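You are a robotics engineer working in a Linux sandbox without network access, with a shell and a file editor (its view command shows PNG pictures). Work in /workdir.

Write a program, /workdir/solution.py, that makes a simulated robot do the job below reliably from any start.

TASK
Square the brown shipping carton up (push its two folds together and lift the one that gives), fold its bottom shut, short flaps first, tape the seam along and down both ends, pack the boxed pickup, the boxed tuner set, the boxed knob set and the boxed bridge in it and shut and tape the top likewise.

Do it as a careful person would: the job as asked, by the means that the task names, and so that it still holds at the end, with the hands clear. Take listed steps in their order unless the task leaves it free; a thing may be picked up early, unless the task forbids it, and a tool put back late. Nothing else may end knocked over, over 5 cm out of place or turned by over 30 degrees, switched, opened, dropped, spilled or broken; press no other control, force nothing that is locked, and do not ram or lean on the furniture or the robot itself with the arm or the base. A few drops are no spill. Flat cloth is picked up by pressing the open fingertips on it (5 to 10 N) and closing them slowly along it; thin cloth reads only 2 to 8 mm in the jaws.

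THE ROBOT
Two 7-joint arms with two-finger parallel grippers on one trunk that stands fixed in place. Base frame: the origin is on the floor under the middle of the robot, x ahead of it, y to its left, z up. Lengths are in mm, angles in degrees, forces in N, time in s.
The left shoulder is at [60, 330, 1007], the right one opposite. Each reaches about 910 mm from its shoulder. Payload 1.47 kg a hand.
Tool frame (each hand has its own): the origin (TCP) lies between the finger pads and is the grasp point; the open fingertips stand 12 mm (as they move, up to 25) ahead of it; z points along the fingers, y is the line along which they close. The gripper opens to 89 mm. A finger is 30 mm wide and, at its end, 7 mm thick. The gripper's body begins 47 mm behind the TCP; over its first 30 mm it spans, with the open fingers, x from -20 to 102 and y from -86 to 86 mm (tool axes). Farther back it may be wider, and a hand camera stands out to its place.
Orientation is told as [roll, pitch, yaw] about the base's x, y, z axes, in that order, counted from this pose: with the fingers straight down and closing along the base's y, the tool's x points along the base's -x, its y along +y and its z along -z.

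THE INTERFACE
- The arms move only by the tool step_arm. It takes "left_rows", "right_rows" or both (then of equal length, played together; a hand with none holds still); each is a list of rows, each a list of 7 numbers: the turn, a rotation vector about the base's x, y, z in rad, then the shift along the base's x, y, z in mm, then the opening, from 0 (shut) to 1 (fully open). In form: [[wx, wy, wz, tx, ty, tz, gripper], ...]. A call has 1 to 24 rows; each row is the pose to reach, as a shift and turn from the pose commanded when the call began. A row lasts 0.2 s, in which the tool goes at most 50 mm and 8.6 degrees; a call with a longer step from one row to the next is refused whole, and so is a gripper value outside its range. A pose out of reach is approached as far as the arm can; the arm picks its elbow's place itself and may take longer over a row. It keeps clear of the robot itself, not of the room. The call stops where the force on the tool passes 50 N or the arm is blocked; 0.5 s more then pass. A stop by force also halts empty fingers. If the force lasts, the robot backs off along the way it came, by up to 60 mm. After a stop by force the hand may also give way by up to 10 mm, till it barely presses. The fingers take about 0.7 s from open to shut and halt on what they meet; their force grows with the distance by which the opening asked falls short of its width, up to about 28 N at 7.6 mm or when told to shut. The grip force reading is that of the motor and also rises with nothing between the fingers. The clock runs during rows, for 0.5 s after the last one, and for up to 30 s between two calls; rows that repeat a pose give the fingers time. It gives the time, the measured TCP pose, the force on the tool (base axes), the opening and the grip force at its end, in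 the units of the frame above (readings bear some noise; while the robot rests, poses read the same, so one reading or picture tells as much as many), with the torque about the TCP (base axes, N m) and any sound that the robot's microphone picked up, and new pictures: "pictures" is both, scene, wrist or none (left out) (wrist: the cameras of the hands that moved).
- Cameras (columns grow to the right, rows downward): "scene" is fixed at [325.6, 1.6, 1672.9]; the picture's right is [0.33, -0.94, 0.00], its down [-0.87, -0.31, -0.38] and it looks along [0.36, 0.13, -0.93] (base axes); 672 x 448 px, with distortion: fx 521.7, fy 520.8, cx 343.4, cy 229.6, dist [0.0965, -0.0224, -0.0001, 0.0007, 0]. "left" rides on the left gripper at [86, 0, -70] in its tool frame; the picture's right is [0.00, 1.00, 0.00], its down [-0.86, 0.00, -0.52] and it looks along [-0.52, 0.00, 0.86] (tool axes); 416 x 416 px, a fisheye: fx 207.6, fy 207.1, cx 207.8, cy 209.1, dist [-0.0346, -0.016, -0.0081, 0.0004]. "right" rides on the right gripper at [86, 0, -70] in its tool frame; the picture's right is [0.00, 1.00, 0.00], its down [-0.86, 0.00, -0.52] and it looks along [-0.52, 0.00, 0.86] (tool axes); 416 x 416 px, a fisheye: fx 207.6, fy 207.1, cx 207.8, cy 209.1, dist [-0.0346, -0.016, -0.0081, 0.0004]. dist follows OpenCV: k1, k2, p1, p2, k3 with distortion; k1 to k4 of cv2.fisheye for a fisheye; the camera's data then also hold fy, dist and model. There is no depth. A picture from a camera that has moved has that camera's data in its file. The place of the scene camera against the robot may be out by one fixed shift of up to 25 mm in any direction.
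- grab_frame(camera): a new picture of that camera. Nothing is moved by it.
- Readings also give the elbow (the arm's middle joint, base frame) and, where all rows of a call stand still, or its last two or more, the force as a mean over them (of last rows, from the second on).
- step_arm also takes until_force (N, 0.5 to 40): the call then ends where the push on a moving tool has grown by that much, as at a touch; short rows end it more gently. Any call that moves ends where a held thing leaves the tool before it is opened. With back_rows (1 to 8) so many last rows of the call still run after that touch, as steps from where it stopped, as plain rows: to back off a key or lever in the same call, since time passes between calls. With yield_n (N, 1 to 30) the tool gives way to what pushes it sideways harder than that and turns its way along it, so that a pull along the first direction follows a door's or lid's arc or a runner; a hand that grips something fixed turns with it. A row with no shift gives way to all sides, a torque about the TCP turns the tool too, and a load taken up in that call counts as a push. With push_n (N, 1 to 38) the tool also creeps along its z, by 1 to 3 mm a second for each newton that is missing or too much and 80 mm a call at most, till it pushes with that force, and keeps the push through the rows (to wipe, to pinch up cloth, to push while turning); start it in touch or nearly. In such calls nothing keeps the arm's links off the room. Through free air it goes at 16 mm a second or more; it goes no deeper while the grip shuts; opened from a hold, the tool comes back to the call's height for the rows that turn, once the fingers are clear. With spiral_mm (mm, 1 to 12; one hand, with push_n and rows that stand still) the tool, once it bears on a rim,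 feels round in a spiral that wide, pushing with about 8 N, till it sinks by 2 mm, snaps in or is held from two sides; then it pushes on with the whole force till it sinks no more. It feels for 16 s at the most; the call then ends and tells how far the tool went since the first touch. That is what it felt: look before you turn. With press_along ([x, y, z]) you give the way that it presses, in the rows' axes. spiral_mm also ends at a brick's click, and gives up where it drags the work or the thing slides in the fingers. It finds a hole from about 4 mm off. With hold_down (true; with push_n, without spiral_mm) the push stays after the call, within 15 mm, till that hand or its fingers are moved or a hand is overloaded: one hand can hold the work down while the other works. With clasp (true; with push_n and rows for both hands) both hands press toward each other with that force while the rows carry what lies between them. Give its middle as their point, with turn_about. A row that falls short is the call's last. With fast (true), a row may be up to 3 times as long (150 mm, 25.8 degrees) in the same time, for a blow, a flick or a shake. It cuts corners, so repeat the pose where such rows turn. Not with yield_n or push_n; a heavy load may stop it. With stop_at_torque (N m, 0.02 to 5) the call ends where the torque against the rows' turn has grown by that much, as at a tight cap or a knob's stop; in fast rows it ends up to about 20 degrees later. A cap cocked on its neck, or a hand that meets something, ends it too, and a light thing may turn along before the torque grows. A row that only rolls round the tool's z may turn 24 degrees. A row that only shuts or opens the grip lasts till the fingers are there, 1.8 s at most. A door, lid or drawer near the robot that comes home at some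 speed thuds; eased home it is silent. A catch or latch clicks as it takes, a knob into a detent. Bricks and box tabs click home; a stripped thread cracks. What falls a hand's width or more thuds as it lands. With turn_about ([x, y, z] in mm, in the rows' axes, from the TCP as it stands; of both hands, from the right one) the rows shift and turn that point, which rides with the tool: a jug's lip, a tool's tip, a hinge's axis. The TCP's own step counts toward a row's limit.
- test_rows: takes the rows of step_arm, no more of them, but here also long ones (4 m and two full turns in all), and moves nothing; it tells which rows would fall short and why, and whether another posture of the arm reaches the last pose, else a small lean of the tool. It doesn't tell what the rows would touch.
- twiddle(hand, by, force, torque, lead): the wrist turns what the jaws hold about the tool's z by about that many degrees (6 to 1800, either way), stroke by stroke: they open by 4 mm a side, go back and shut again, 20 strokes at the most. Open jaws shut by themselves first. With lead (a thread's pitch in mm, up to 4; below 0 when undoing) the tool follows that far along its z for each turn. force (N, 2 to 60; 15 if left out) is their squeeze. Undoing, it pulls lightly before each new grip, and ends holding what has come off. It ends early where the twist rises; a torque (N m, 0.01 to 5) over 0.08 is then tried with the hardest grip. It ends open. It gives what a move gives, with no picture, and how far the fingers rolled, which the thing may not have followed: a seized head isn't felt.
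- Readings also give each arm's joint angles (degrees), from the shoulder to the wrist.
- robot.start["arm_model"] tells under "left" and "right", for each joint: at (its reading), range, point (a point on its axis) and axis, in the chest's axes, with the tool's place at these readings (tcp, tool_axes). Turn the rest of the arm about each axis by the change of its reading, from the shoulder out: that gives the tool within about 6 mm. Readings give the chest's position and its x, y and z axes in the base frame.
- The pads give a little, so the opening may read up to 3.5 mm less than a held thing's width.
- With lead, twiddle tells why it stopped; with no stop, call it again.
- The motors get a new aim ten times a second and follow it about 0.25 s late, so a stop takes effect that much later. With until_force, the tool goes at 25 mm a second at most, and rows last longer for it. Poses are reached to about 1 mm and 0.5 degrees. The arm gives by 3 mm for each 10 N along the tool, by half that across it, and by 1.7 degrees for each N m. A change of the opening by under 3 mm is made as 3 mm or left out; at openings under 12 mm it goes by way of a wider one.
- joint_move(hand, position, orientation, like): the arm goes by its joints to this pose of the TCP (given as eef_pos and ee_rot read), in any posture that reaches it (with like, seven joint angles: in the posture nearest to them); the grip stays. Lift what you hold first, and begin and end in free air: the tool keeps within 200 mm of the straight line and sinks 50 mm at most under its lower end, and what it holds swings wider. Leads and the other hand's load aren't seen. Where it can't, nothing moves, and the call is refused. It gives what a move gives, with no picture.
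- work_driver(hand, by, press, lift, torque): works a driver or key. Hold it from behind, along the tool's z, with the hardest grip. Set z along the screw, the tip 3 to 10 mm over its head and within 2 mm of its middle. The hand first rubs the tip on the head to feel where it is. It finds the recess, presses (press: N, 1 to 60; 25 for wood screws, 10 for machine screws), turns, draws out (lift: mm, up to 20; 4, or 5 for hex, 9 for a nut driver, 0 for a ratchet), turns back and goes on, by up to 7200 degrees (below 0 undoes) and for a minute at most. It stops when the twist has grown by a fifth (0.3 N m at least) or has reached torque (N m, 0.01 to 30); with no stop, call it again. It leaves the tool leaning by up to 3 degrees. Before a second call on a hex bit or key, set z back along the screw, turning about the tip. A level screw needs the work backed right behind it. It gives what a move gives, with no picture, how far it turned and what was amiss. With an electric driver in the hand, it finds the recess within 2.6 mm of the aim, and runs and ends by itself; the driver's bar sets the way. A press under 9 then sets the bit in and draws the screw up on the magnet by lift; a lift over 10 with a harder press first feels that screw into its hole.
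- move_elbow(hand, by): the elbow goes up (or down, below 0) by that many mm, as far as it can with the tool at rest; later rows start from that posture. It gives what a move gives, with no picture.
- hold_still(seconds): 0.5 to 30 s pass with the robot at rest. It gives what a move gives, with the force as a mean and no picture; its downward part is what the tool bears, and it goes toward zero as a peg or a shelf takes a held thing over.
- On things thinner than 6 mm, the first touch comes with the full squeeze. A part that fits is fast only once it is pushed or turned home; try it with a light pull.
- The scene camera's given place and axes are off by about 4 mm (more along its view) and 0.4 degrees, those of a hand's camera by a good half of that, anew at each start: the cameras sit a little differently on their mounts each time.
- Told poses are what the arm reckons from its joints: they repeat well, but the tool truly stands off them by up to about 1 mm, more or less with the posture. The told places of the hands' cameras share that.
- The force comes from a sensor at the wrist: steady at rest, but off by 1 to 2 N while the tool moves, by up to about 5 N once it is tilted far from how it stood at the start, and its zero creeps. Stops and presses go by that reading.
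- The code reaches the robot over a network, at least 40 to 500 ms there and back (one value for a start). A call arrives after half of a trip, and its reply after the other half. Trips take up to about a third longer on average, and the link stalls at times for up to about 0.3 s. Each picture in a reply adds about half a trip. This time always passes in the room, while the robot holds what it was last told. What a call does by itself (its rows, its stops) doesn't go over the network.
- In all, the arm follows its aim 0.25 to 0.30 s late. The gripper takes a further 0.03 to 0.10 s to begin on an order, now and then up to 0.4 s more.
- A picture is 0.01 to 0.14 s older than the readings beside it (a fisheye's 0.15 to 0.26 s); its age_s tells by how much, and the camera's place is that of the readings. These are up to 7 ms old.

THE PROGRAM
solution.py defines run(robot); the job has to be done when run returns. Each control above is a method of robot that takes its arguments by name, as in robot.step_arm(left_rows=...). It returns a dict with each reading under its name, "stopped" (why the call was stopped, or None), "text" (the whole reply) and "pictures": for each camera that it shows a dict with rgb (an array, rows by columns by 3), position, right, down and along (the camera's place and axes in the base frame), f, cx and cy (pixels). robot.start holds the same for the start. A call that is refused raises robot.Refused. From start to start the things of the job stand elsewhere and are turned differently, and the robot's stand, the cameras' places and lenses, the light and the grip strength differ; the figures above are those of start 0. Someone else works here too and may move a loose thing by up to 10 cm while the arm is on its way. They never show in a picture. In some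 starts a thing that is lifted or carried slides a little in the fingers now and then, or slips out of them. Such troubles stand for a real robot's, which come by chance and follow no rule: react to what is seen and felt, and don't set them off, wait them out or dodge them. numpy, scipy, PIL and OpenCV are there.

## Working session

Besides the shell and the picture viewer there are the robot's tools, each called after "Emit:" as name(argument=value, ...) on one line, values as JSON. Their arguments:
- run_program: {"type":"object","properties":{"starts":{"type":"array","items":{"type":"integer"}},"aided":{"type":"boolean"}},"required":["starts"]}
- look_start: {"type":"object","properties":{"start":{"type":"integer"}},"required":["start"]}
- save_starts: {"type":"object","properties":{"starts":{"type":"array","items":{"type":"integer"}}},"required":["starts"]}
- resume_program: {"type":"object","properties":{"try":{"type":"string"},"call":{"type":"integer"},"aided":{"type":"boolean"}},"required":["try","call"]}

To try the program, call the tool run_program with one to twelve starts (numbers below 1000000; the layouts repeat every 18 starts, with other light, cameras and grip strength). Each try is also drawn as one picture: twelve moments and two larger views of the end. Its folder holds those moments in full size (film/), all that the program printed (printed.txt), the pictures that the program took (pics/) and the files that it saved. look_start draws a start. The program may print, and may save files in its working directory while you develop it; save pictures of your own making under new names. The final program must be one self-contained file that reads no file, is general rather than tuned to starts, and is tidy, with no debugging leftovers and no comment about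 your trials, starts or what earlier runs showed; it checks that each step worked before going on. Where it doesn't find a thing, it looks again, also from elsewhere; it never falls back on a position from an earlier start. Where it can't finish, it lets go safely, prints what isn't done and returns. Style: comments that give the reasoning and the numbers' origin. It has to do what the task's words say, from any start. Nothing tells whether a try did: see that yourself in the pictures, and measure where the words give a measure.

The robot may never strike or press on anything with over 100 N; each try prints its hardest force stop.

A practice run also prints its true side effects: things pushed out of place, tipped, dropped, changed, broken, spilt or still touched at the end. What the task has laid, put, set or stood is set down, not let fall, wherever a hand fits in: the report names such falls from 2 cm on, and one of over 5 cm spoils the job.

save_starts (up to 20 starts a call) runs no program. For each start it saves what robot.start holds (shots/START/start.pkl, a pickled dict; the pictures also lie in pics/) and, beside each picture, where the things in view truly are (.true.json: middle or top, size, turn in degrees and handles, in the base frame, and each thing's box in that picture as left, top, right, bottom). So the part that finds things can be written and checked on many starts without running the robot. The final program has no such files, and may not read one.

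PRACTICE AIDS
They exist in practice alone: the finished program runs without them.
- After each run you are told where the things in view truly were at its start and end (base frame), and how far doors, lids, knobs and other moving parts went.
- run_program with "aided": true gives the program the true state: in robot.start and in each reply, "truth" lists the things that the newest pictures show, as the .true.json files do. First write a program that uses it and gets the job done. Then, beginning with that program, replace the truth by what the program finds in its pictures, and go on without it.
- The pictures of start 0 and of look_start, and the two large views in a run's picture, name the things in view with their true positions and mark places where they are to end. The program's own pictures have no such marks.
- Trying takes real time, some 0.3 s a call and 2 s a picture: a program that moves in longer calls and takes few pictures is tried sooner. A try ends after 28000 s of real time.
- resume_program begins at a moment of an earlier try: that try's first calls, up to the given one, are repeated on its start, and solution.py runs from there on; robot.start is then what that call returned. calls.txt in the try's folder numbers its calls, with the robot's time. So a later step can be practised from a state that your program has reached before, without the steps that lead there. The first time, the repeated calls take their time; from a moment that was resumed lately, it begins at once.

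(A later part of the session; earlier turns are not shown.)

Emit:
run_program(starts=[116,115,127,128,129,130,137,140], aided=true)

```text
start 116: the program ran to its end; ended at 702 s after 402 calls; force stops 0; side effects: none; picture: runs/059_start116/film.png
truly, at the start (base frame, mm): boxed pickup middle [607.0, 270.0, 758.0], turned 168.0 degrees; brown shipping carton inside top [520.0, 70.0, 818.0], turned -90.0 degrees; boxed tuner set middle [745.0, 176.0, 757.0], turned 96.0 degrees; boxed knob set middle [805.0, 0.0, 755.0], turned -123.0 degrees; boxed bridge middle [798.0, -123.0, 754.0], turned 63.0 degrees; brown shipping carton back bottom flap middle [476.0, -80.0, 751.0], turned to 0.0 degrees (shut 90.0, open 0.0); brown shipping carton back wall middle [565.0, -80.0, 751.0], turned to 178.0 degrees (shut 90.0, open 0.0); brown shipping carton left bottom flap middle [480.0, 100.0, 748.0], turned to 0.0 degrees (shut 90.0, open 0.0); red tape gun middle [563.0, -282.0, 769.0], turned 0.0 degrees; brown shipping carton front bottom flap middle [476.0, 70.0, 742.0], turned to 0.0 degrees (shut 90.0, open 0.0); brown shipping carton left wall middle [565.0, 100.0, 748.0], turned to 2.0 degrees (shut 90.0, open 0.0); brown shipping carton back top flap middle [654.0, -80.0, 751.0], turned to 0.0 degrees (shut 90.0, open 0.0); brown shipping carton left top flap middle [650.0, 100.0, 748.0], turned to 0.0 degrees (shut 90.0, open 0.0); brown shipping carton front top flap middle [654.0, 70.0, 742.0], turned to 0.0 degrees (shut 90.0, open 0.0); wound copper coil middle [655.0, 450.0, 746.0], turned -90.0 degrees
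truly, at the end (base frame, mm): brown shipping carton middle [509.0, 113.0, 792.0], turned -7.0 degrees; brown shipping carton right top flap middle [570.0, 28.0, 839.0], turned to 90.0 degrees (shut 90.0, open 0.0); brown shipping carton back top flap middle [499.0, -2.0, 843.0], turned to 90.2 degrees (shut 90.0, open 0.0); brown shipping carton right wall middle [608.0, 24.0, 792.0], turned to 88.5 degrees (shut 90.0, open 0.0); brown shipping carton left top flap middle [434.0, 45.0, 839.0], turned to 89.9 degrees (shut 90.0, open 0.0); brown shipping carton left wall middle [396.0, 48.0, 792.0], turned to 88.5 degrees (shut 90.0, open 0.0); brown shipping carton front top flap middle [505.0, 75.0, 843.0], turned to 90.3 degrees (shut 90.0, open 0.0); brown shipping carton back wall middle [495.0, -40.0, 792.0], turned to 91.5 degrees (shut 90.0, open 0.0); red tape gun middle [563.0, -283.0, 769.0], turned 0.0 degrees; carton leaflet middle [954.0, -20.0, 873.0], turned -90.0 degrees
truly, parts that move: brown shipping carton back bottom flap turns from 90 (shut) to 0 (open) degrees: 0 at the start, -0.6 to 90.3 on the way, 90 at the end; brown shipping carton back wall turns from 90 (shut) to 0 (open) degrees: 178 at the start, 45 to 178 on the way, 91.5 at the end; brown shipping carton left bottom flap turns from 90 (shut) to 0 (open) degrees: 0 at the start, 0 to 124.9 on the way, 89.7 at the end; brown shipping carton front bottom flap turns from 90 (shut) to 0 (open) degrees: 0 at the start, -1.4 to 90.3 on the way, 90 at the end; brown shipping carton left wall turns from 90 (shut) to 0 (open) degrees: 2 at the start, 2 to 135 on the way, 88.5 at the end; brown shipping carton back top flap turns from 90 (shut) to 0 (open) degrees: 0 at the start, -1.3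 to 90.2 on the way, 90.2 at the end; brown shipping carton left top flap turns from 90 (shut) to 0 (open) degrees: 0 at the start, 0 to 107.9 on the way, 89.9 at the end; brown shipping carton front top flap turns from 90 (shut) to 0 (open) degrees: 0 at the start, 0 to 90.3 on the way, 90.3 at the end
[277] Trying to pack the pickup: the pickup left the left hand.
[424] Trying to pack the knob set: the knob set left the right hand.

start 115: the program ran to its end; ended at 679 s after 377 calls; force stops 0; side effects: none; picture: runs/059_start115/film.png
truly, at the start (base frame, mm): boxed pickup middle [728.0, 149.0, 758.0], turned 144.0 degrees; brown shipping carton inside top [545.0, -64.0, 818.0], turned -119.0 degrees; boxed tuner set middle [787.0, -5.0, 757.0], turned 30.0 degrees; boxed knob set middle [779.0, -137.0, 755.0], turned 73.0 degrees; boxed bridge middle [783.0, -263.0, 754.0], turned 0.0 degrees; brown shipping carton back wall middle [512.0, -217.0, 751.0], turned to 178.0 degrees (shut 90.0, open 0.0); brown shipping carton back bottom flap middle [434.0, -174.0, 751.0], turned to 0.0 degrees (shut 90.0, open 0.0); brown shipping carton left bottom flap middle [524.0, -18.0, 748.0], turned to 0.0 degrees (shut 90.0, open 0.0); brown shipping carton front bottom flap middle [506.0, -42.0, 742.0], turned to 0.0 degrees (shut 90.0, open 0.0); brown shipping carton back top flap middle [589.0, -260.0, 751.0], turned to 0.0 degrees (shut 90.0, open 0.0); brown shipping carton left wall middle [599.0, -59.0, 748.0], turned to 2.0 degrees (shut 90.0, open 0.0); brown shipping carton front top flap middle [662.0, -128.0, 742.0], turned to 0.0 degrees (shut 90.0, open 0.0); red tape gun middle [665.0, -390.0, 769.0], turned 5.0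 degrees; brown shipping carton left top flap middle [673.0, -100.0, 748.0], turned to 0.0 degrees (shut 90.0, open 0.0); wound copper coil middle [655.0, 350.0, 746.0], turned -90.0 degrees; flat ceramic magnet middle [705.0, 350.0, 743.0], turned -90.0 degrees
truly, at the end (base frame, mm): brown shipping carton middle [509.0, 119.0, 792.0], turned -6.0 degrees; brown shipping carton right top flap middle [570.0, 34.0, 839.0], turned to 89.8 degrees (shut 90.0, open 0.0); brown shipping carton back top flap middle [500.0, 3.0, 843.0], turned to 90.0 degrees (shut 90.0, open 0.0); brown shipping carton right wall middle [608.0, 30.0, 792.0], turned to 88.4 degrees (shut 90.0, open 0.0); brown shipping carton left top flap middle [434.0, 51.0, 839.0], turned to 89.8 degrees (shut 90.0, open 0.0); brown shipping carton left wall middle [396.0, 54.0, 792.0], turned to 88.4 degrees (shut 90.0, open 0.0); brown shipping carton front top flap middle [504.0, 81.0, 843.0], turned to 90.1 degrees (shut 90.0, open 0.0); brown shipping carton back wall middle [496.0, -34.0, 792.0], turned to 91.6 degrees (shut 90.0, open 0.0); carton leaflet middle [972.0, -55.0, 873.0], turned -90.0 degrees; red tape gun middle [665.0, -390.0, 769.0], turned 5.0 degrees; wound copper coil middle [655.0, 350.0, 746.0], turned -90.0 degrees
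truly, parts that move: brown shipping carton back wall turns from 90 (shut) to 0 (open) degrees: 178 at the start, 45 to 178 on the way, 91.6 at the end; brown shipping carton back bottom flap turns from 90 (shut) to 0 (open) degrees: 0 at the start, -0.3 to 90.3 on the way, 90 at the end; brown shipping carton left bottom flap turns from 90 (shut) to 0 (open) degrees: 0 at the start, 0 to 124.7 on the way, 89.7 at the end; brown shipping carton front bottom flap turns from 90 (shut) to 0 (open) degrees: 0 at the start, -0.7 to 90.3 on the way, 90 at the end; brown shipping carton back top flap turns from 90 (shut) to 0 (open) degrees: 0 at the start, -0.6 to 90 on the way, 90 at the end; brown shipping carton left wall turns from 90 (shut) to 0 (open) degrees: 2 at the start, 2 to 135 on the way, 88.4 at the end; brown shipping carton front top flap turns from 90 (shut) to 0 (open) degrees: 0 at the start, 0 to 90.1 on the way, 90.1 at the end; brown shipping carton left top flap turns from 90 (shut) to 0 (open) degrees: 0 at the start, 0 to 110.3 on the way, 89.8 at the end

start 127: the program ran to its end; ended at 704 s after 338 calls; force stops 0; side effects: none; picture: runs/059_start127/film.png
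truly, at the start (base frame, mm): boxed pickup middle [736.0, 195.0, 758.0], turned -135.0 degrees; brown shipping carton inside top [492.0, 23.0, 818.0], turned -114.0 degrees; boxed tuner set middle [604.0, 268.0, 757.0], turned -77.0 degrees; boxed knob set middle [732.0, 52.0, 755.0], turned 118.0 degrees; boxed bridge middle [710.0, -127.0, 754.0], turned -95.0 degrees; brown shipping carton back wall middle [471.0, -132.0, 751.0], turned to 178.0 degrees (shut 90.0, open 0.0); brown shipping carton back bottom flap middle [390.0, -95.0, 751.0], turned to 0.0 degrees (shut 90.0, open 0.0); brown shipping carton back top flap middle [552.0, -168.0, 751.0], turned to 0.0 degrees (shut 90.0, open 0.0); brown shipping carton left bottom flap middle [468.0, 67.0, 748.0], turned to 0.0 degrees (shut 90.0, open 0.0); brown shipping carton front bottom flap middle [452.0, 42.0, 742.0], turned to 0.0 degrees (shut 90.0, open 0.0); red tape gun middle [578.0, -278.0, 769.0], turned 1.0 degrees; brown shipping carton left wall middle [545.0, 32.0, 748.0], turned to 2.0 degrees (shut 90.0, open 0.0); brown shipping carton front top flap middle [614.0, -32.0, 742.0], turned to 0.0 degrees (shut 90.0, open 0.0); brown shipping carton left top flap middle [622.0, -3.0, 748.0], turned to 0.0 degrees (shut 90.0, open 0.0); wound copper coil middle [605.0, 450.0, 746.0], turned -90.0 degrees
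truly, at the end (base frame, mm): brown shipping carton middle [510.0, 118.0, 792.0], turned -6.0 degrees; brown shipping carton right top flap middle [572.0, 33.0, 839.0], turned to 89.8 degrees (shut 90.0, open 0.0); brown shipping carton back top flap middle [502.0, 3.0, 843.0], turned to 90.1 degrees (shut 90.0, open 0.0); brown shipping carton left top flap middle [436.0, 50.0, 839.0], turned to 89.8 degrees (shut 90.0, open 0.0); brown shipping carton right wall middle [610.0, 30.0, 792.0], turned to 88.4 degrees (shut 90.0, open 0.0); brown shipping carton left wall middle [398.0, 53.0, 792.0], turned to 88.4 degrees (shut 90.0, open 0.0); brown shipping carton front top flap middle [506.0, 80.0, 843.0], turned to 90.1 degrees (shut 90.0, open 0.0); brown shipping carton back wall middle [498.0, -35.0, 792.0], turned to 91.6 degrees (shut 90.0, open 0.0); red tape gun middle [579.0, -278.0, 769.0], turned 2.0 degrees; carton leaflet middle [940.0, -26.0, 873.0], turned -86.0 degrees
truly, parts that move: brown shipping carton back wall turns from 90 (shut) to 0 (open) degrees: 178 at the start, 45 to 178 on the way, 91.6 at the end; brown shipping carton back bottom flap turns from 90 (shut) to 0 (open) degrees: 0 at the start, -1 to 90.3 on the way, 90 at the end; brown shipping carton back top flap turns from 90 (shut) to 0 (open) degrees: 0 at the start, -0.6 to 90.2 on the way, 90.1 at the end; brown shipping carton left bottom flap turns from 90 (shut) to 0 (open) degrees: 0 at the start, 0 to 126 on the way, 89.7 at the end; brown shipping carton front bottom flap turns from 90 (shut) to 0 (open) degrees: 0 at the start, -1.5 to 90.3 on the way, 90 at the end; brown shipping carton left wall turns from 90 (shut) to 0 (open) degrees: 2 at the start, 2 to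 135 on the way, 88.4 at the end; brown shipping carton front top flap turns from 90 (shut) to 0 (open) degrees: 0 at the start, -1 to 90.1 on the way, 90.1 at the end; brown shipping carton left top flap turns from 90 (shut) to 0 (open) degrees: 0 at the start, 0 to 107.8 on the way, 89.8 at the end
[365] Trying to pack the tuner set: the tuner set is no longer where it was.

start 128: the program ran to its end; ended at 643 s after 339 calls; force stops 0; side effects: none; picture: runs/059_start128/film.png
truly, at the start (base frame, mm): boxed pickup middle [536.0, 107.0, 758.0], turned -160.0 degrees; brown shipping carton inside top [432.0, -124.0, 818.0], turned -82.0 degrees; boxed tuner set middle [686.0, 133.0, 757.0], turned -130.0 degrees; boxed knob set middle [726.0, -194.0, 755.0], turned 38.0 degrees; boxed bridge middle [756.0, -336.0, 754.0], turned -128.0 degrees; brown shipping carton back bottom flap middle [409.0, -279.0, 751.0], turned to 0.0 degrees (shut 90.0, open 0.0); brown shipping carton back wall middle [497.0, -266.0, 751.0], turned to 178.0 degrees (shut 90.0, open 0.0); red tape gun middle [528.0, -424.0, 769.0], turned -8.0 degrees; brown shipping carton left bottom flap middle [388.0, -100.0, 748.0], turned to 0.0 degrees (shut 90.0, open 0.0); brown shipping carton left wall middle [472.0, -88.0, 748.0], turned to 2.0 degrees (shut 90.0, open 0.0); brown shipping carton back top flap middle [585.0, -254.0, 751.0], turned to 0.0 degrees (shut 90.0, open 0.0); brown shipping carton front bottom flap middle [388.0, -130.0, 742.0], turned to 0.0 degrees (shut 90.0, open 0.0); brown shipping carton left top flap middle [556.0, -76.0, 748.0], turned to 0.0 degrees (shut 90.0, open 0.0); brown shipping carton front top flap middle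 [564.0, -106.0, 742.0], turned to 0.0 degrees (shut 90.0, open 0.0)
truly, at the end (base frame, mm): brown shipping carton middle [537.0, 6.0, 792.0], turned 0.0 degrees; brown shipping carton right top flap middle [608.0, -71.0, 839.0], turned to 89.8 degrees (shut 90.0, open 0.0); brown shipping carton front top flap middle [537.0, -32.0, 843.0], turned to 90.1 degrees (shut 90.0, open 0.0); brown shipping carton left top flap middle [471.0, -70.0, 839.0], turned to 89.8 degrees (shut 90.0, open 0.0); brown shipping carton right wall middle [646.0, -70.0, 792.0], turned to 88.1 degrees (shut 90.0, open 0.0); brown shipping carton left wall middle [432.0, -71.0, 792.0], turned to 88.1 degrees (shut 90.0, open 0.0); brown shipping carton back top flap middle [542.0, -109.0, 843.0], turned to 90.0 degrees (shut 90.0, open 0.0); brown shipping carton back wall middle [542.0, -147.0, 792.0], turned to 91.9 degrees (shut 90.0, open 0.0); carton leaflet middle [951.0, -148.0, 873.0], turned -94.0 degrees; flat ceramic magnet middle [655.0, 300.0, 743.0], turned -90.0 degrees; wound copper coil middle [605.0, 300.0, 746.0], turned -90.0 degrees; steel pole piece middle [843.0, 316.0, 756.0], turned -90.0 degrees; steel pole piece middle [811.0, 348.0, 756.0], turned -90.0 degrees; steel pole piece middle [843.0, 348.0, 756.0], turned -90.0 degrees
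truly, parts that move: brown shipping carton back bottom flap turns from 90 (shut) to 0 (open) degrees: 0 at the start, -1.5 to 90.3 on the way, 90 at the end; brown shipping carton back wall turns from 90 (shut) to 0 (open) degrees: 178 at the start, 45 to 178 on the way, 91.9 at the end; brown shipping carton left bottom flap turns from 90 (shut) to 0 (open) degrees: 0 at the start, 0 to 123.6 on the way, 89.7 at the end; brown shipping carton left wall turns from 90 (shut) to 0 (open) degrees: 2 at the start, 2 to 135 on the way, 88.1 at the end; brown shipping carton back top flap turns from 90 (shut) to 0 (open) degrees: 0 at the start, -0.9 to 90 on the way, 90 at the end; brown shipping carton front bottom flap turns from 90 (shut) to 0 (open) degrees: 0 at the start, -1.7 to 90.3 on the way, 90 at the end; brown shipping carton left top flap turns from 90 (shut) to 0 (open) degrees: 0 at the start, 0 to 108.9 on the way, 89.8 at the end; brown shipping carton front top flap turns from 90 (shut) to 0 (open) degrees: 0 at the start, -0.7 to 90.1 on the way, 90.1 at the end
[331] Trying to pack the tuner set: the tuner set left the left hand.

start 129: the program ran to its end; ended at 677 s after 326 calls; force stops 0; side effects: none; picture: runs/059_start129/film.png
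truly, at the start (base frame, mm): boxed pickup middle [625.0, 246.0, 758.0], turned -153.0 degrees; brown shipping carton inside top [365.0, 166.0, 818.0], turned -102.0 degrees; boxed tuner set middle [688.0, 113.0, 757.0], turned 88.0 degrees; boxed knob set middle [555.0, -67.0, 755.0], turned 111.0 degrees; boxed bridge middle [694.0, -188.0, 754.0], turned -118.0 degrees; brown shipping carton back top flap middle [466.0, -8.0, 751.0], turned to 0.0 degrees (shut 90.0, open 0.0); brown shipping carton back wall middle [379.0, 11.0, 751.0], turned to 178.0 degrees (shut 90.0, open 0.0); red tape gun middle [396.0, -257.0, 769.0], turned -4.0 degrees; brown shipping carton back bottom flap middle [292.0, 29.0, 751.0], turned to 0.0 degrees (shut 90.0, open 0.0); brown shipping carton left wall middle [415.0, 187.0, 748.0], turned to 2.0 degrees (shut 90.0, open 0.0); brown shipping carton left bottom flap middle [332.0, 204.0, 748.0], turned to 0.0 degrees (shut 90.0, open 0.0); brown shipping carton front top flap middle [496.0, 139.0, 742.0], turned to 0.0 degrees (shut 90.0, open 0.0); brown shipping carton front bottom flap middle [322.0, 175.0, 742.0], turned to 0.0 degrees (shut 90.0, open 0.0); brown shipping carton left top flap middle [498.0, 169.0, 748.0], turned to 0.0 degrees (shut 90.0, open 0.0); wound copper coil middle [505.0, 450.0, 746.0], turned -90.0 degrees; flat ceramic magnet middle [555.0, 450.0, 743.0], turned -90.0 degrees
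truly, at the end (base frame, mm): brown shipping carton middle [425.0, 194.0, 792.0], turned -1.0 degrees; brown shipping carton right top flap middle [494.0, 115.0, 839.0], turned to 89.8 degrees (shut 90.0, open 0.0); brown shipping carton back top flap middle [427.0, 79.0, 843.0], turned to 90.1 degrees (shut 90.0, open 0.0); brown shipping carton left top flap middle [357.0, 119.0, 839.0], turned to 89.8 degrees (shut 90.0, open 0.0); brown shipping carton right wall middle [533.0, 116.0, 792.0], turned to 88.4 degrees (shut 90.0, open 0.0); brown shipping carton left wall middle [319.0, 119.0, 792.0], turned to 88.4 degrees (shut 90.0, open 0.0); brown shipping carton front top flap middle [424.0, 156.0, 843.0], turned to 90.0 degrees (shut 90.0, open 0.0); brown shipping carton back wall middle [426.0, 41.0, 792.0], turned to 91.6 degrees (shut 90.0, open 0.0); carton leaflet middle [853.0, 94.0, 873.0], turned -90.0 degrees; red tape gun middle [395.0, -256.0, 769.0], turned -4.0 degrees; steel pole piece middle [711.0, 402.0, 756.0], turned -90.0 degrees
truly, parts that move: brown shipping carton back top flap turns from 90 (shut) to 0 (open) degrees: 0 at the start, -0.8 to 90.2 on the way, 90.1 at the end; brown shipping carton back wall turns from 90 (shut) to 0 (open) degrees: 178 at the start, 45 to 178 on the way, 91.6 at the end; brown shipping carton back bottom flap turns from 90 (shut) to 0 (open) degrees: 0 at the start, -0.1 to 90.2 on the way, 90 at the end; brown shipping carton left wall turns from 90 (shut) to 0 (open) degrees: 2 at the start, 2 to 135 on the way, 88.4 at the end; brown shipping carton left bottom flap turns from 90 (shut) to 0 (open) degrees: 0 at the start, 0 to 122.2 on the way, 89.7 at the end; brown shipping carton front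 top flap turns from 90 (shut) to 0 (open) degrees: 0 at the start, -0.4 to 90 on the way, 90 at the end; brown shipping carton front bottom flap turns from 90 (shut) to 0 (open) degrees: 0 at the start, -0.3 to 90.3 on the way, 90 at the end; brown shipping carton left top flap turns from 90 (shut) to 0 (open) degrees: 0 at the start, 0 to 108.3 on the way, 89.8 at the end
[340] Trying to pack the tuner set: the tuner set is no longer where it was.

start 130: the program ran to its end; ended at 718 s after 374 calls; force stops 0; side effects: none; picture: runs/059_start130/film.png
truly, at the start (base frame, mm): boxed pickup middle [758.0, 165.0, 758.0], turned -164.0 degrees; brown shipping carton inside top [613.0, 30.0, 818.0], turned 98.0 degrees; boxed tuner set middle [781.0, -77.0, 757.0], turned -122.0 degrees; boxed knob set middle [564.0, -168.0, 755.0], turned 90.0 degrees; boxed bridge middle [670.0, -233.0, 754.0], turned -12.0 degrees; brown shipping carton back top flap middle [460.0, 159.0, 751.0], turned to 0.0 degrees (shut 90.0, open 0.0); brown shipping carton right top flap middle [459.0, 190.0, 744.0], turned to -0.0 degrees (shut 90.0, open 0.0); brown shipping carton back wall middle [548.0, 172.0, 751.0], turned to 178.0 degrees (shut 90.0, open 0.0); brown shipping carton right wall middle [543.0, 202.0, 744.0], turned to 2.0 degrees (shut 90.0, open 0.0); brown shipping carton front top flap middle [481.0, 11.0, 742.0], turned to 0.0 degrees (shut 90.0, open 0.0); red tape gun middle [585.0, -388.0, 769.0], turned -4.0 degrees; brown shipping carton left top flap middle [489.0, -18.0, 748.0], turned to 0.0 degrees (shut 90.0, open 0.0); brown shipping carton back bottom flap middle [635.0, 185.0, 751.0], turned to 0.0 degrees (shut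 90.0, open 0.0); brown shipping carton right bottom flap middle [627.0, 214.0, 744.0], turned to -0.0 degrees (shut 90.0, open 0.0); brown shipping carton left wall middle [573.0, -6.0, 748.0], turned to 2.0 degrees (shut 90.0, open 0.0); brown shipping carton front bottom flap middle [657.0, 36.0, 742.0], turned to 0.0 degrees (shut 90.0, open 0.0)
truly, at the end (base frame, mm): brown shipping carton middle [492.0, -36.0, 792.0], turned 175.0 degrees; brown shipping carton left top flap middle [565.0, 34.0, 839.0], turned to 89.8 degrees (shut 90.0, open 0.0); brown shipping carton front top flap middle [495.0, 2.0, 843.0], turned to 90.0 degrees (shut 90.0, open 0.0); brown shipping carton left wall middle [604.0, 31.0, 792.0], turned to 88.8 degrees (shut 90.0, open 0.0); brown shipping carton right top flap middle [429.0, 47.0, 839.0], turned to 89.8 degrees (shut 90.0, open 0.0); brown shipping carton right wall middle [391.0, 50.0, 792.0], turned to 88.8 degrees (shut 90.0, open 0.0); brown shipping carton back top flap middle [499.0, 79.0, 843.0], turned to 90.1 degrees (shut 90.0, open 0.0); brown shipping carton back wall middle [502.0, 117.0, 792.0], turned to 91.2 degrees (shut 90.0, open 0.0); carton leaflet middle [965.0, -81.0, 873.0], turned -84.0 degrees; red tape gun middle [586.0, -386.0, 769.0], turned -3.0 degrees; wound copper coil middle [655.0, 350.0, 746.0], turned -90.0 degrees
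truly, parts that move: brown shipping carton back top flap turns from 90 (shut) to 0 (open) degrees: 0 at the start, -1.4 to 90.1 on the way, 90.1 at the end; brown shipping carton right top flap turns from 90 (shut) to 0 (open) degrees: -0 at the start, -0 to 109.3 on the way, 89.8 at the end; brown shipping carton back wall turns from 90 (shut) to 0 (open) degrees: 178 at the start, 45 to 178 on the way, 91.2 at the end; brown shipping carton right wall turns from 90 (shut) to 0 (open) degrees: 2 at the start, 2 to 135 on the way, 88.8 at the end; brown shipping carton front top flap turns from 90 (shut) to 0 (open) degrees: 0 at the start, -1.4 to 90 on the way, 90 at the end; brown shipping carton left top flap turns from 90 (shut) to 0 (open) degrees: 0 at the start, 0 to 110.4 on the way, 89.8 at the end; brown shipping carton back bottom flap turns from 90 (shut) to 0 (open) degrees: 0 at the start, -0.2 to 90.3 on the way, 90 at the end; brown shipping carton right bottom flap turns from 90 (shut) to 0 (open) degrees: -0 at the start, -0 to 124.2 on the way, 89.7 at the end
[509] Trying to pack the bridge: the bridge left the right hand.

start 137: the program ran to its end; ended at 739 s after 372 calls; force stops 0; side effects: none; picture: runs/059_start137/film.png
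truly, at the start (base frame, mm): boxed pickup middle [640.0, 157.0, 758.0], turned 39.0 degrees; brown shipping carton inside top [508.0, -37.0, 818.0], turned -83.0 degrees; boxed tuner set middle [772.0, 50.0, 757.0], turned 0.0 degrees; boxed knob set middle [758.0, -42.0, 755.0], turned 152.0 degrees; boxed bridge middle [770.0, -293.0, 754.0], turned 107.0 degrees; red tape gun middle [556.0, -345.0, 769.0], turned -8.0 degrees; brown shipping carton back bottom flap middle [484.0, -191.0, 751.0], turned to 0.0 degrees (shut 90.0, open 0.0); brown shipping carton left bottom flap middle [464.0, -12.0, 748.0], turned to 0.0 degrees (shut 90.0, open 0.0); brown shipping carton left wall middle [548.0, -1.0, 748.0], turned to 2.0 degrees (shut 90.0, open 0.0); brown shipping carton back wall middle [572.0, -180.0, 751.0], turned to 178.0 degrees (shut 90.0, open 0.0); brown shipping carton front bottom flap middle [464.0, -43.0, 742.0], turned to 0.0 degrees (shut 90.0, open 0.0); brown shipping carton left top flap middle [632.0, 10.0, 748.0], turned to 0.0 degrees (shut 90.0, open 0.0); brown shipping carton back top flap middle [660.0, -168.0, 751.0], turned to 0.0 degrees (shut 90.0, open 0.0); brown shipping carton front top flap middle [640.0, -20.0, 742.0], turned to 0.0 degrees (shut 90.0, open 0.0); wound copper coil middle [655.0, 350.0, 746.0], turned -90.0 degrees; flat ceramic magnet middle [705.0, 350.0, 743.0], turned -90.0 degrees
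truly, at the end (base frame, mm): brown shipping carton middle [522.0, 53.0, 792.0], turned -13.0 degrees; brown shipping carton right top flap middle [574.0, -39.0, 839.0], turned to 89.7 degrees (shut 90.0, open 0.0); brown shipping carton back top flap middle [501.0, -60.0, 843.0], turned to 90.0 degrees (shut 90.0, open 0.0); brown shipping carton right wall middle [611.0, -46.0, 792.0], turned to 88.2 degrees (shut 90.0, open 0.0); brown shipping carton left top flap middle [440.0, -6.0, 839.0], turned to 89.7 degrees (shut 90.0, open 0.0); brown shipping carton left wall middle [403.0, 2.0, 792.0], turned to 88.2 degrees (shut 90.0, open 0.0); brown shipping carton front top flap middle [514.0, 16.0, 843.0], turned to 90.0 degrees (shut 90.0, open 0.0); brown shipping carton back wall middle [492.0, -98.0, 792.0], turned to 91.8 degrees (shut 90.0, open 0.0); red tape gun middle [556.0, -345.0, 769.0], turned -8.0 degrees; carton leaflet middle [967.0, -101.0, 873.0], turned -82.0 degrees
truly, parts that move: brown shipping carton back bottom flap turns from 90 (shut) to 0 (open) degrees: 0 at the start, -0.9 to 90 on the way, 90 at the end; brown shipping carton left bottom flap turns from 90 (shut) to 0 (open) degrees: 0 at the start, 0 to 123.9 on the way, 89.7 at the end; brown shipping carton left wall turns from 90 (shut) to 0 (open) degrees: 2 at the start, 2 to 135 on the way, 88.2 at the end; brown shipping carton back wall turns from 90 (shut) to 0 (open) degrees: 178 at the start, 45 to 178 on the way, 91.8 at the end; brown shipping carton front bottom flap turns from 90 (shut) to 0 (open) degrees: 0 at the start, -0.9 to 90.1 on the way, 90 at the end; brown shipping carton left top flap turns from 90 (shut) to 0 (open) degrees: 0 at the start, 0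 to 110.5 on the way, 89.7 at the end; brown shipping carton back top flap turns from 90 (shut) to 0 (open) degrees: 0 at the start, -1.5 to 90 on the way, 90 at the end; brown shipping carton front top flap turns from 90 (shut) to 0 (open) degrees: 0 at the start, -0.8 to 90 on the way, 90 at the end

start 140: the program ran to its end; ended at 715 s after 382 calls; force stops 0; side effects: none; picture: runs/059_start140/film.png
truly, at the start (base frame, mm): boxed pickup middle [705.0, 253.0, 758.0], turned -5.0 degrees; brown shipping carton inside top [484.0, 194.0, 818.0], turned -114.0 degrees; boxed tuner set middle [712.0, -35.0, 757.0], turned -177.0 degrees; boxed knob set middle [775.0, 82.0, 755.0], turned -47.0 degrees; boxed bridge middle [749.0, -136.0, 754.0], turned 140.0 degrees; red tape gun middle [489.0, -223.0, 769.0], turned 4.0 degrees; brown shipping carton back wall middle [465.0, 39.0, 751.0], turned to 178.0 degrees (shut 90.0, open 0.0); brown shipping carton back top flap middle [546.0, 3.0, 751.0], turned to 0.0 degrees (shut 90.0, open 0.0); brown shipping carton left bottom flap middle [459.0, 238.0, 748.0], turned to 0.0 degrees (shut 90.0, open 0.0); brown shipping carton front bottom flap middle [444.0, 212.0, 742.0], turned to 0.0 degrees (shut 90.0, open 0.0); brown shipping carton back bottom flap middle [384.0, 74.0, 751.0], turned to 0.0 degrees (shut 90.0, open 0.0); brown shipping carton left wall middle [537.0, 204.0, 748.0], turned to 2.0 degrees (shut 90.0, open 0.0); wound copper coil middle [605.0, 500.0, 746.0], turned -90.0 degrees; brown shipping carton left top flap middle [615.0, 170.0, 748.0], turned to 0.0 degrees (shut 90.0, open 0.0); flat ceramic magnet middle [655.0, 500.0, 743.0], turned -90.0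 degrees; brown shipping carton front top flap middle [607.0, 140.0, 742.0], turned to 0.0 degrees (shut 90.0, open 0.0)
truly, at the end (base frame, mm): brown shipping carton middle [458.0, 178.0, 792.0], turned -6.0 degrees; brown shipping carton right top flap middle [520.0, 94.0, 839.0], turned to 89.9 degrees (shut 90.0, open 0.0); brown shipping carton back top flap middle [449.0, 63.0, 843.0], turned to 90.0 degrees (shut 90.0, open 0.0); brown shipping carton right wall middle [558.0, 91.0, 792.0], turned to 88.8 degrees (shut 90.0, open 0.0); brown shipping carton left top flap middle [383.0, 109.0, 839.0], turned to 89.9 degrees (shut 90.0, open 0.0); brown shipping carton left wall middle [345.0, 112.0, 792.0], turned to 88.8 degrees (shut 90.0, open 0.0); brown shipping carton front top flap middle [454.0, 140.0, 843.0], turned to 90.2 degrees (shut 90.0, open 0.0); brown shipping carton back wall middle [445.0, 25.0, 792.0], turned to 91.2 degrees (shut 90.0, open 0.0); red tape gun middle [487.0, -222.0, 769.0], turned 5.0 degrees; carton leaflet middle [948.0, 98.0, 873.0], turned -94.0 degrees
truly, parts that move: brown shipping carton back wall turns from 90 (shut) to 0 (open) degrees: 178 at the start, 45 to 178 on the way, 91.2 at the end; brown shipping carton back top flap turns from 90 (shut) to 0 (open) degrees: 0 at the start, -0.8 to 90.1 on the way, 90 at the end; brown shipping carton left bottom flap turns from 90 (shut) to 0 (open) degrees: 0 at the start, 0 to 124.1 on the way, 89.7 at the end; brown shipping carton front bottom flap turns from 90 (shut) to 0 (open) degrees: 0 at the start, -0.3 to 90.1 on the way, 90 at the end; brown shipping carton back bottom flap turns from 90 (shut) to 0 (open) degrees: 0 at the start, -0.5 to 90.1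 on the way, 90 at the end; brown shipping carton left wall turns from 90 (shut) to 0 (open) degrees: 2 at the start, 2 to 135 on the way, 88.8 at the end; brown shipping carton left top flap turns from 90 (shut) to 0 (open) degrees: 0 at the start, -0.1 to 108.6 on the way, 89.9 at the end; brown shipping carton front top flap turns from 90 (shut) to 0 (open) degrees: 0 at the start, -0.5 to 90.2 on the way, 90.2 at the end
[287] Trying to pack the pickup: the pickup left the left hand.
[362] Trying to pack the tuner set: the tuner set is no longer where it was.
```

```bash
cd /workdir && ls && ls runs | tail -12 && cat mka.sh && wc -l src/*.py && grep -H packed runs/059_*/dev.txt | head -50
```

```text
__pycache__
arms_gap.py
cam.py
dry.py
dry2.sh
ev.py
ik.py
kin.py
last.sh
lay.py
mk.sh
mka.sh
montage.py
mv.sh
pics
plan.py
py
reach.py
runs
shots
solution.py
src
src_old
start0
sub.py
tab.py
tmp
views.py
055_start124
055_start126
055_start131
055_start132
059_start115
059_start116
059_start127
059_start128
059_start129
059_start130
059_start137
059_start140
#!/bin/bash
cd /workdir; ./mk.sh src/p0_head.py src/p1a_fit.py src/p1b_find.py src/p2_plan.py src/p3_steps.py src/p4_run.py "$@"
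    17 src/e1.py
    18 src/e2.py
    15 src/e3.py
    20 src/e4.py
    24 src/e5.py
    15 src/e6.py
    10 src/e7.py
    19 src/e8.py
    29 src/f1.py
    26 src/f2.py
    21 src/f3.py
    39 src/f4.py
    39 src/f5.py
    20 src/f6.py
    14 src/f7.py
    16 src/g1.py
    21 src/g2.py
    21 src/g3.py
    10 src/g4.py
    22 src/g5.py
    17 src/g6.py
    15 src/g7.py
    34 src/g8.py
    20 src/h1.py
    31 src/i1.py
    19 src/i2.py
   406 src/p0_head.py
    99 src/p1_truth.py
   194 src/p1a_fit.py
   285 src/p1b_find.py
   226 src/p2_plan.py
   575 src/p3_steps.py
   409 src/p4_run.py
    89 src/p9_dev.py
    19 src/x1.py
     6 src/x2.py
    44 src/x3.py
    13 src/x4.py
    29 src/x5.py
   136 src/xlib.py
  3082 total
runs/059_start115/dev.txt:326 _ach.packed.see carton  ((498, 43) turned -5, [0, 0]) [0.39] err +2.2 +1.2 +0.6 z792 tilt90 backB=90 frontB=90 leftB=90 leftW=88 rightB=90 t0.6
runs/059_start115/dev.txt:   packed pickup [0.82, 0.64] ('-0.1 +1.6 +0.0', 765.0, 0)
runs/059_start115/dev.txt:387 _ach.packed.see carton  ((498, 40) turned -6, [0, 0]) [0.42] err +1.8 -2.9 +0.4 z792 tilt90 backB=90 frontB=90 leftB=90 leftW=88 rightB=90 t0.6
runs/059_start115/dev.txt:   packed tuner set [0.71, 0.63] ('+0.7 +1.2 -0.6', 764.0, 0)
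runs/059_start115/dev.txt:460 _ach.packed.see carton  ((499, 40) turned -5, [0, 0]) [0.42] err +1.8 -2.4 +0.5 z792 tilt90 backB=90 frontB=90 leftB=90 leftW=88 rightB=90 t0.6
runs/059_start115/dev.txt:   packed knob set [0.8, 0.64] ('-0.4 -1.5 +0.0', 796.0, 0)
runs/059_start115/dev.txt:514 _ach.packed.see carton  ((498, 43) turned -5, [0, 0]) [0.42] err +1.1 +0.1 +0.6 z792 tilt90 backB=90 frontB=90 leftB=90 leftW=88 rightB=90 t0.6
runs/059_start115/dev.txt:   packed bridge [0.79, 0.61] ('+0.1 +1.0 -0.4', 797.0, 0)
runs/059_start116/dev.txt:330 _ach.packed.see carton  ((499, 39) turned -6, [0, 0]) [0.4] err +2.0 -0.9 +0.1 z792 tilt90 backB=90 frontB=90 leftB=90 leftW=88 rightB=90 t0.6
runs/059_start116/dev.txt:   packed pickup [0.81, 0.64] ('-1.3 -0.4 -0.7', 765.0, 0)
runs/059_start116/dev.txt:372 _ach.packed.see carton  ((502, 37) turned -7, [0, 0]) [0.41] err +1.9 -0.9 +0.4 z792 tilt90 backB=90 frontB=90 leftB=90 leftW=88 rightB=90 t0.6
runs/059_start116/dev.txt:   packed tuner set [0.71, 0.64] ('+4.5 +1.6 +0.1', 764.0, 0)
runs/059_start116/dev.txt:482 _ach.packed.see carton  ((501, 36) turned -7, [0, 0]) [0.43] err -0.3 -2.2 +0.2 z792 tilt90 backB=90 frontB=90 leftB=90 leftW=88 rightB=90 t0.6
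runs/059_start116/dev.txt:   packed knob set [0.72, 0.65] ('-0.1 +1.4 -0.8', 796.0, 0)
runs/059_start116/dev.txt:536 _ach.packed.see carton  ((502, 35) turned -6, [0, 0]) [0.44] err +2.3 -1.5 +0.8 z792 tilt90 backB=90 frontB=90 leftB=90 leftW=88 rightB=90 t0.6
runs/059_start116/dev.txt:   packed bridge [0.8, 0.62] ('-1.6 +0.7 -0.8', 797.0, 0)
runs/059_start127/dev.txt:357 _ach.packed.see carton  ((501, 40) turned -6, [0, 0]) [0.41] err +2.7 +0.0 +0.1 z792 tilt90 backB=90 frontB=90 leftB=90 leftW=88 rightB=90 t0.6
runs/059_start127/dev.txt:   packed pickup [0.75, 0.63] ('+1.4 +1.5 +0.1', 765.0, 0)
runs/059_start127/dev.txt:420 _ach.packed.see carton  ((504, 41) turned -6, [0, 0]) [0.42] err +2.1 +0.4 +0.3 z792 tilt90 backB=90 frontB=90 leftB=90 leftW=88 rightB=90 t0.6
runs/059_start127/dev.txt:   packed tuner set [0.79, 0.64] ('-0.5 +1.3 +0.3', 764.0, 0)
runs/059_start127/dev.txt:474 _ach.packed.see carton  ((504, 42) turned -6, [0, 0]) [0.42] err +2.1 +0.9 +0.2 z792 tilt90 backB=90 frontB=90 leftB=90 leftW=88 rightB=90 t0.6
runs/059_start127/dev.txt:   packed knob set [0.7, 0.62] ('-0.8 -1.7 -0.8', 796.0, 0)
runs/059_start127/dev.txt:525 _ach.packed.see carton  ((503, 41) turned -5, [0, 0]) [0.43] err +1.2 -0.4 +0.5 z792 tilt90 backB=90 frontB=90 leftB=90 leftW=88 rightB=90 t0.6
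runs/059_start127/dev.txt:   packed bridge [0.8, 0.62] ('+1.0 -0.0 +0.1', 797.0, 0)
runs/059_start128/dev.txt:323 _ach.packed.see carton  ((530, -70) turned 1, [0, 0]) [0.4] err +2.5 +0.7 +0.7 z792 tilt90 backB=90 frontB=90 leftB=90 leftW=88 rightB=90 t0.6
runs/059_start128/dev.txt:   packed pickup [0.82, 0.65] ('-0.9 +0.6 +0.7', 765.0, 0)
runs/059_start128/dev.txt:391 _ach.packed.see carton  ((535, -69) turned 0, [0, 0]) [0.4] err +1.0 -0.0 +0.4 z792 tilt90 backB=90 frontB=90 leftB=90 leftW=88 rightB=90 t0.6
runs/059_start128/dev.txt:   packed tuner set [0.69, 0.63] ('+4.3 -0.1 -0.3', 764.0, 0)
runs/059_start128/dev.txt:436 _ach.packed.see carton  ((535, -68) turned 0, [0, 0]) [0.44] err +1.2 +0.5 +0.2 z792 tilt90 backB=90 frontB=90 leftB=90 leftW=88 rightB=90 t0.6
runs/059_start128/dev.txt:   packed knob set [0.7, 0.63] ('+0.2 +0.1 -0.3', 796.0, 0)
runs/059_start128/dev.txt:480 _ach.packed.see carton  ((535, -70) turned 1, [0, 0]) [0.43] err +2.5 -0.5 +1.1 z792 tilt90 backB=90 frontB=90 leftB=90 leftW=88 rightB=90 t0.6
runs/059_start128/dev.txt:   packed bridge [0.78, 0.59] ('+2.6 +1.6 +0.5', 797.0, 0)
runs/059_start129/dev.txt:330 _ach.packed.see carton  ((422, 115) turned -1, [0, 0]) [0.4] err +2.8 -2.3 -0.5 z792 tilt90 backB=90 frontB=90 leftB=90 leftW=88 rightB=90 t0.6
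runs/059_start129/dev.txt:   packed pickup [0.81, 0.64] ('-1.0 -0.5 -0.7', 765.0, 0)
runs/059_start129/dev.txt:401 _ach.packed.see carton  ((425, 117) turned -1, [0, 0]) [0.41] err +1.6 -0.2 +0.4 z792 tilt90 backB=90 frontB=90 leftB=90 leftW=88 rightB=90 t0.6
runs/059_start129/dev.txt:   packed tuner set [0.7, 0.63] ('+3.0 -0.4 -1.0', 764.0, 0)
runs/059_start129/dev.txt:457 _ach.packed.see carton  ((423, 115) turned -0, [0, 0]) [0.42] err -0.3 -2.7 +0.6 z792 tilt90 backB=90 frontB=90 leftB=90 leftW=88 rightB=90 t0.6
runs/059_start129/dev.txt:   packed knob set [0.78, 0.63] ('-5.0 -2.7 +0.0', 796.0, 0)
runs/059_start129/dev.txt:504 _ach.packed.see carton  ((424, 117) turned -0, [0, 0]) [0.42] err +0.2 -0.7 +0.7 z792 tilt90 backB=90 frontB=90 leftB=90 leftW=88 rightB=90 t0.6
runs/059_start129/dev.txt:   packed bridge [0.79, 0.59] ('+0.7 -0.9 -1.2', 797.0, 0)
runs/059_start130/dev.txt:363 _ach.packed.see carton  ((496, 40) turned -5, [0, 0]) [0.41] err -2.2 -0.7 +0.7 z792 tilt90 backB=90 frontB=90 leftB=90 leftW=89 rightB=90 t0.6
runs/059_start130/dev.txt:   packed pickup [0.83, 0.63] ('-1.9 -0.5 -0.1', 765.0, 0)
runs/059_start130/dev.txt:433 _ach.packed.see carton  ((497, 40) turned -5, [0, 0]) [0.45] err -2.9 -1.1 +0.7 z792 tilt90 backB=90 frontB=90 leftB=90 leftW=89 rightB=90 t0.6
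runs/059_start130/dev.txt:   packed tuner set [0.72, 0.64] ('+0.9 +1.5 +0.4', 764.0, 0)
runs/059_start130/dev.txt:482 _ach.packed.see carton  ((497, 40) turned -5, [0, 0]) [0.45] err -2.9 -1.1 +0.7 z792 tilt90 backB=90 frontB=90 leftB=90 leftW=89 rightB=90 t0.6
runs/059_start130/dev.txt:   packed knob set [0.81, 0.65] ('-1.2 -0.8 +0.2', 796.0, 0)
runs/059_start130/dev.txt:550 _ach.packed.see carton  ((496, 40) turned -5, [0, 0]) [0.44] err -2.8 +0.4 +0.4 z792 tilt90 backB=90 frontB=90 leftB=90 leftW=89 rightB=90 t0.7
runs/059_start130/dev.txt:   packed bridge [0.81, 0.61] ('+1.5 -0.8 -0.2', 797.0, 0)
runs/059_start137/dev.txt:356 _ach.packed.see carton  ((501, -21) turned -12, [0, 0]) [0.36] err +2.8 -0.7 +0.9 z793 tilt90 backB=90 frontB=90 leftB=90 leftW=88 rightB=90 t0.6
runs/059_start137/dev.txt:   packed pickup [0.78, 0.61] ('+1.8 -0.4 +0.7', 765.0, 0)
```

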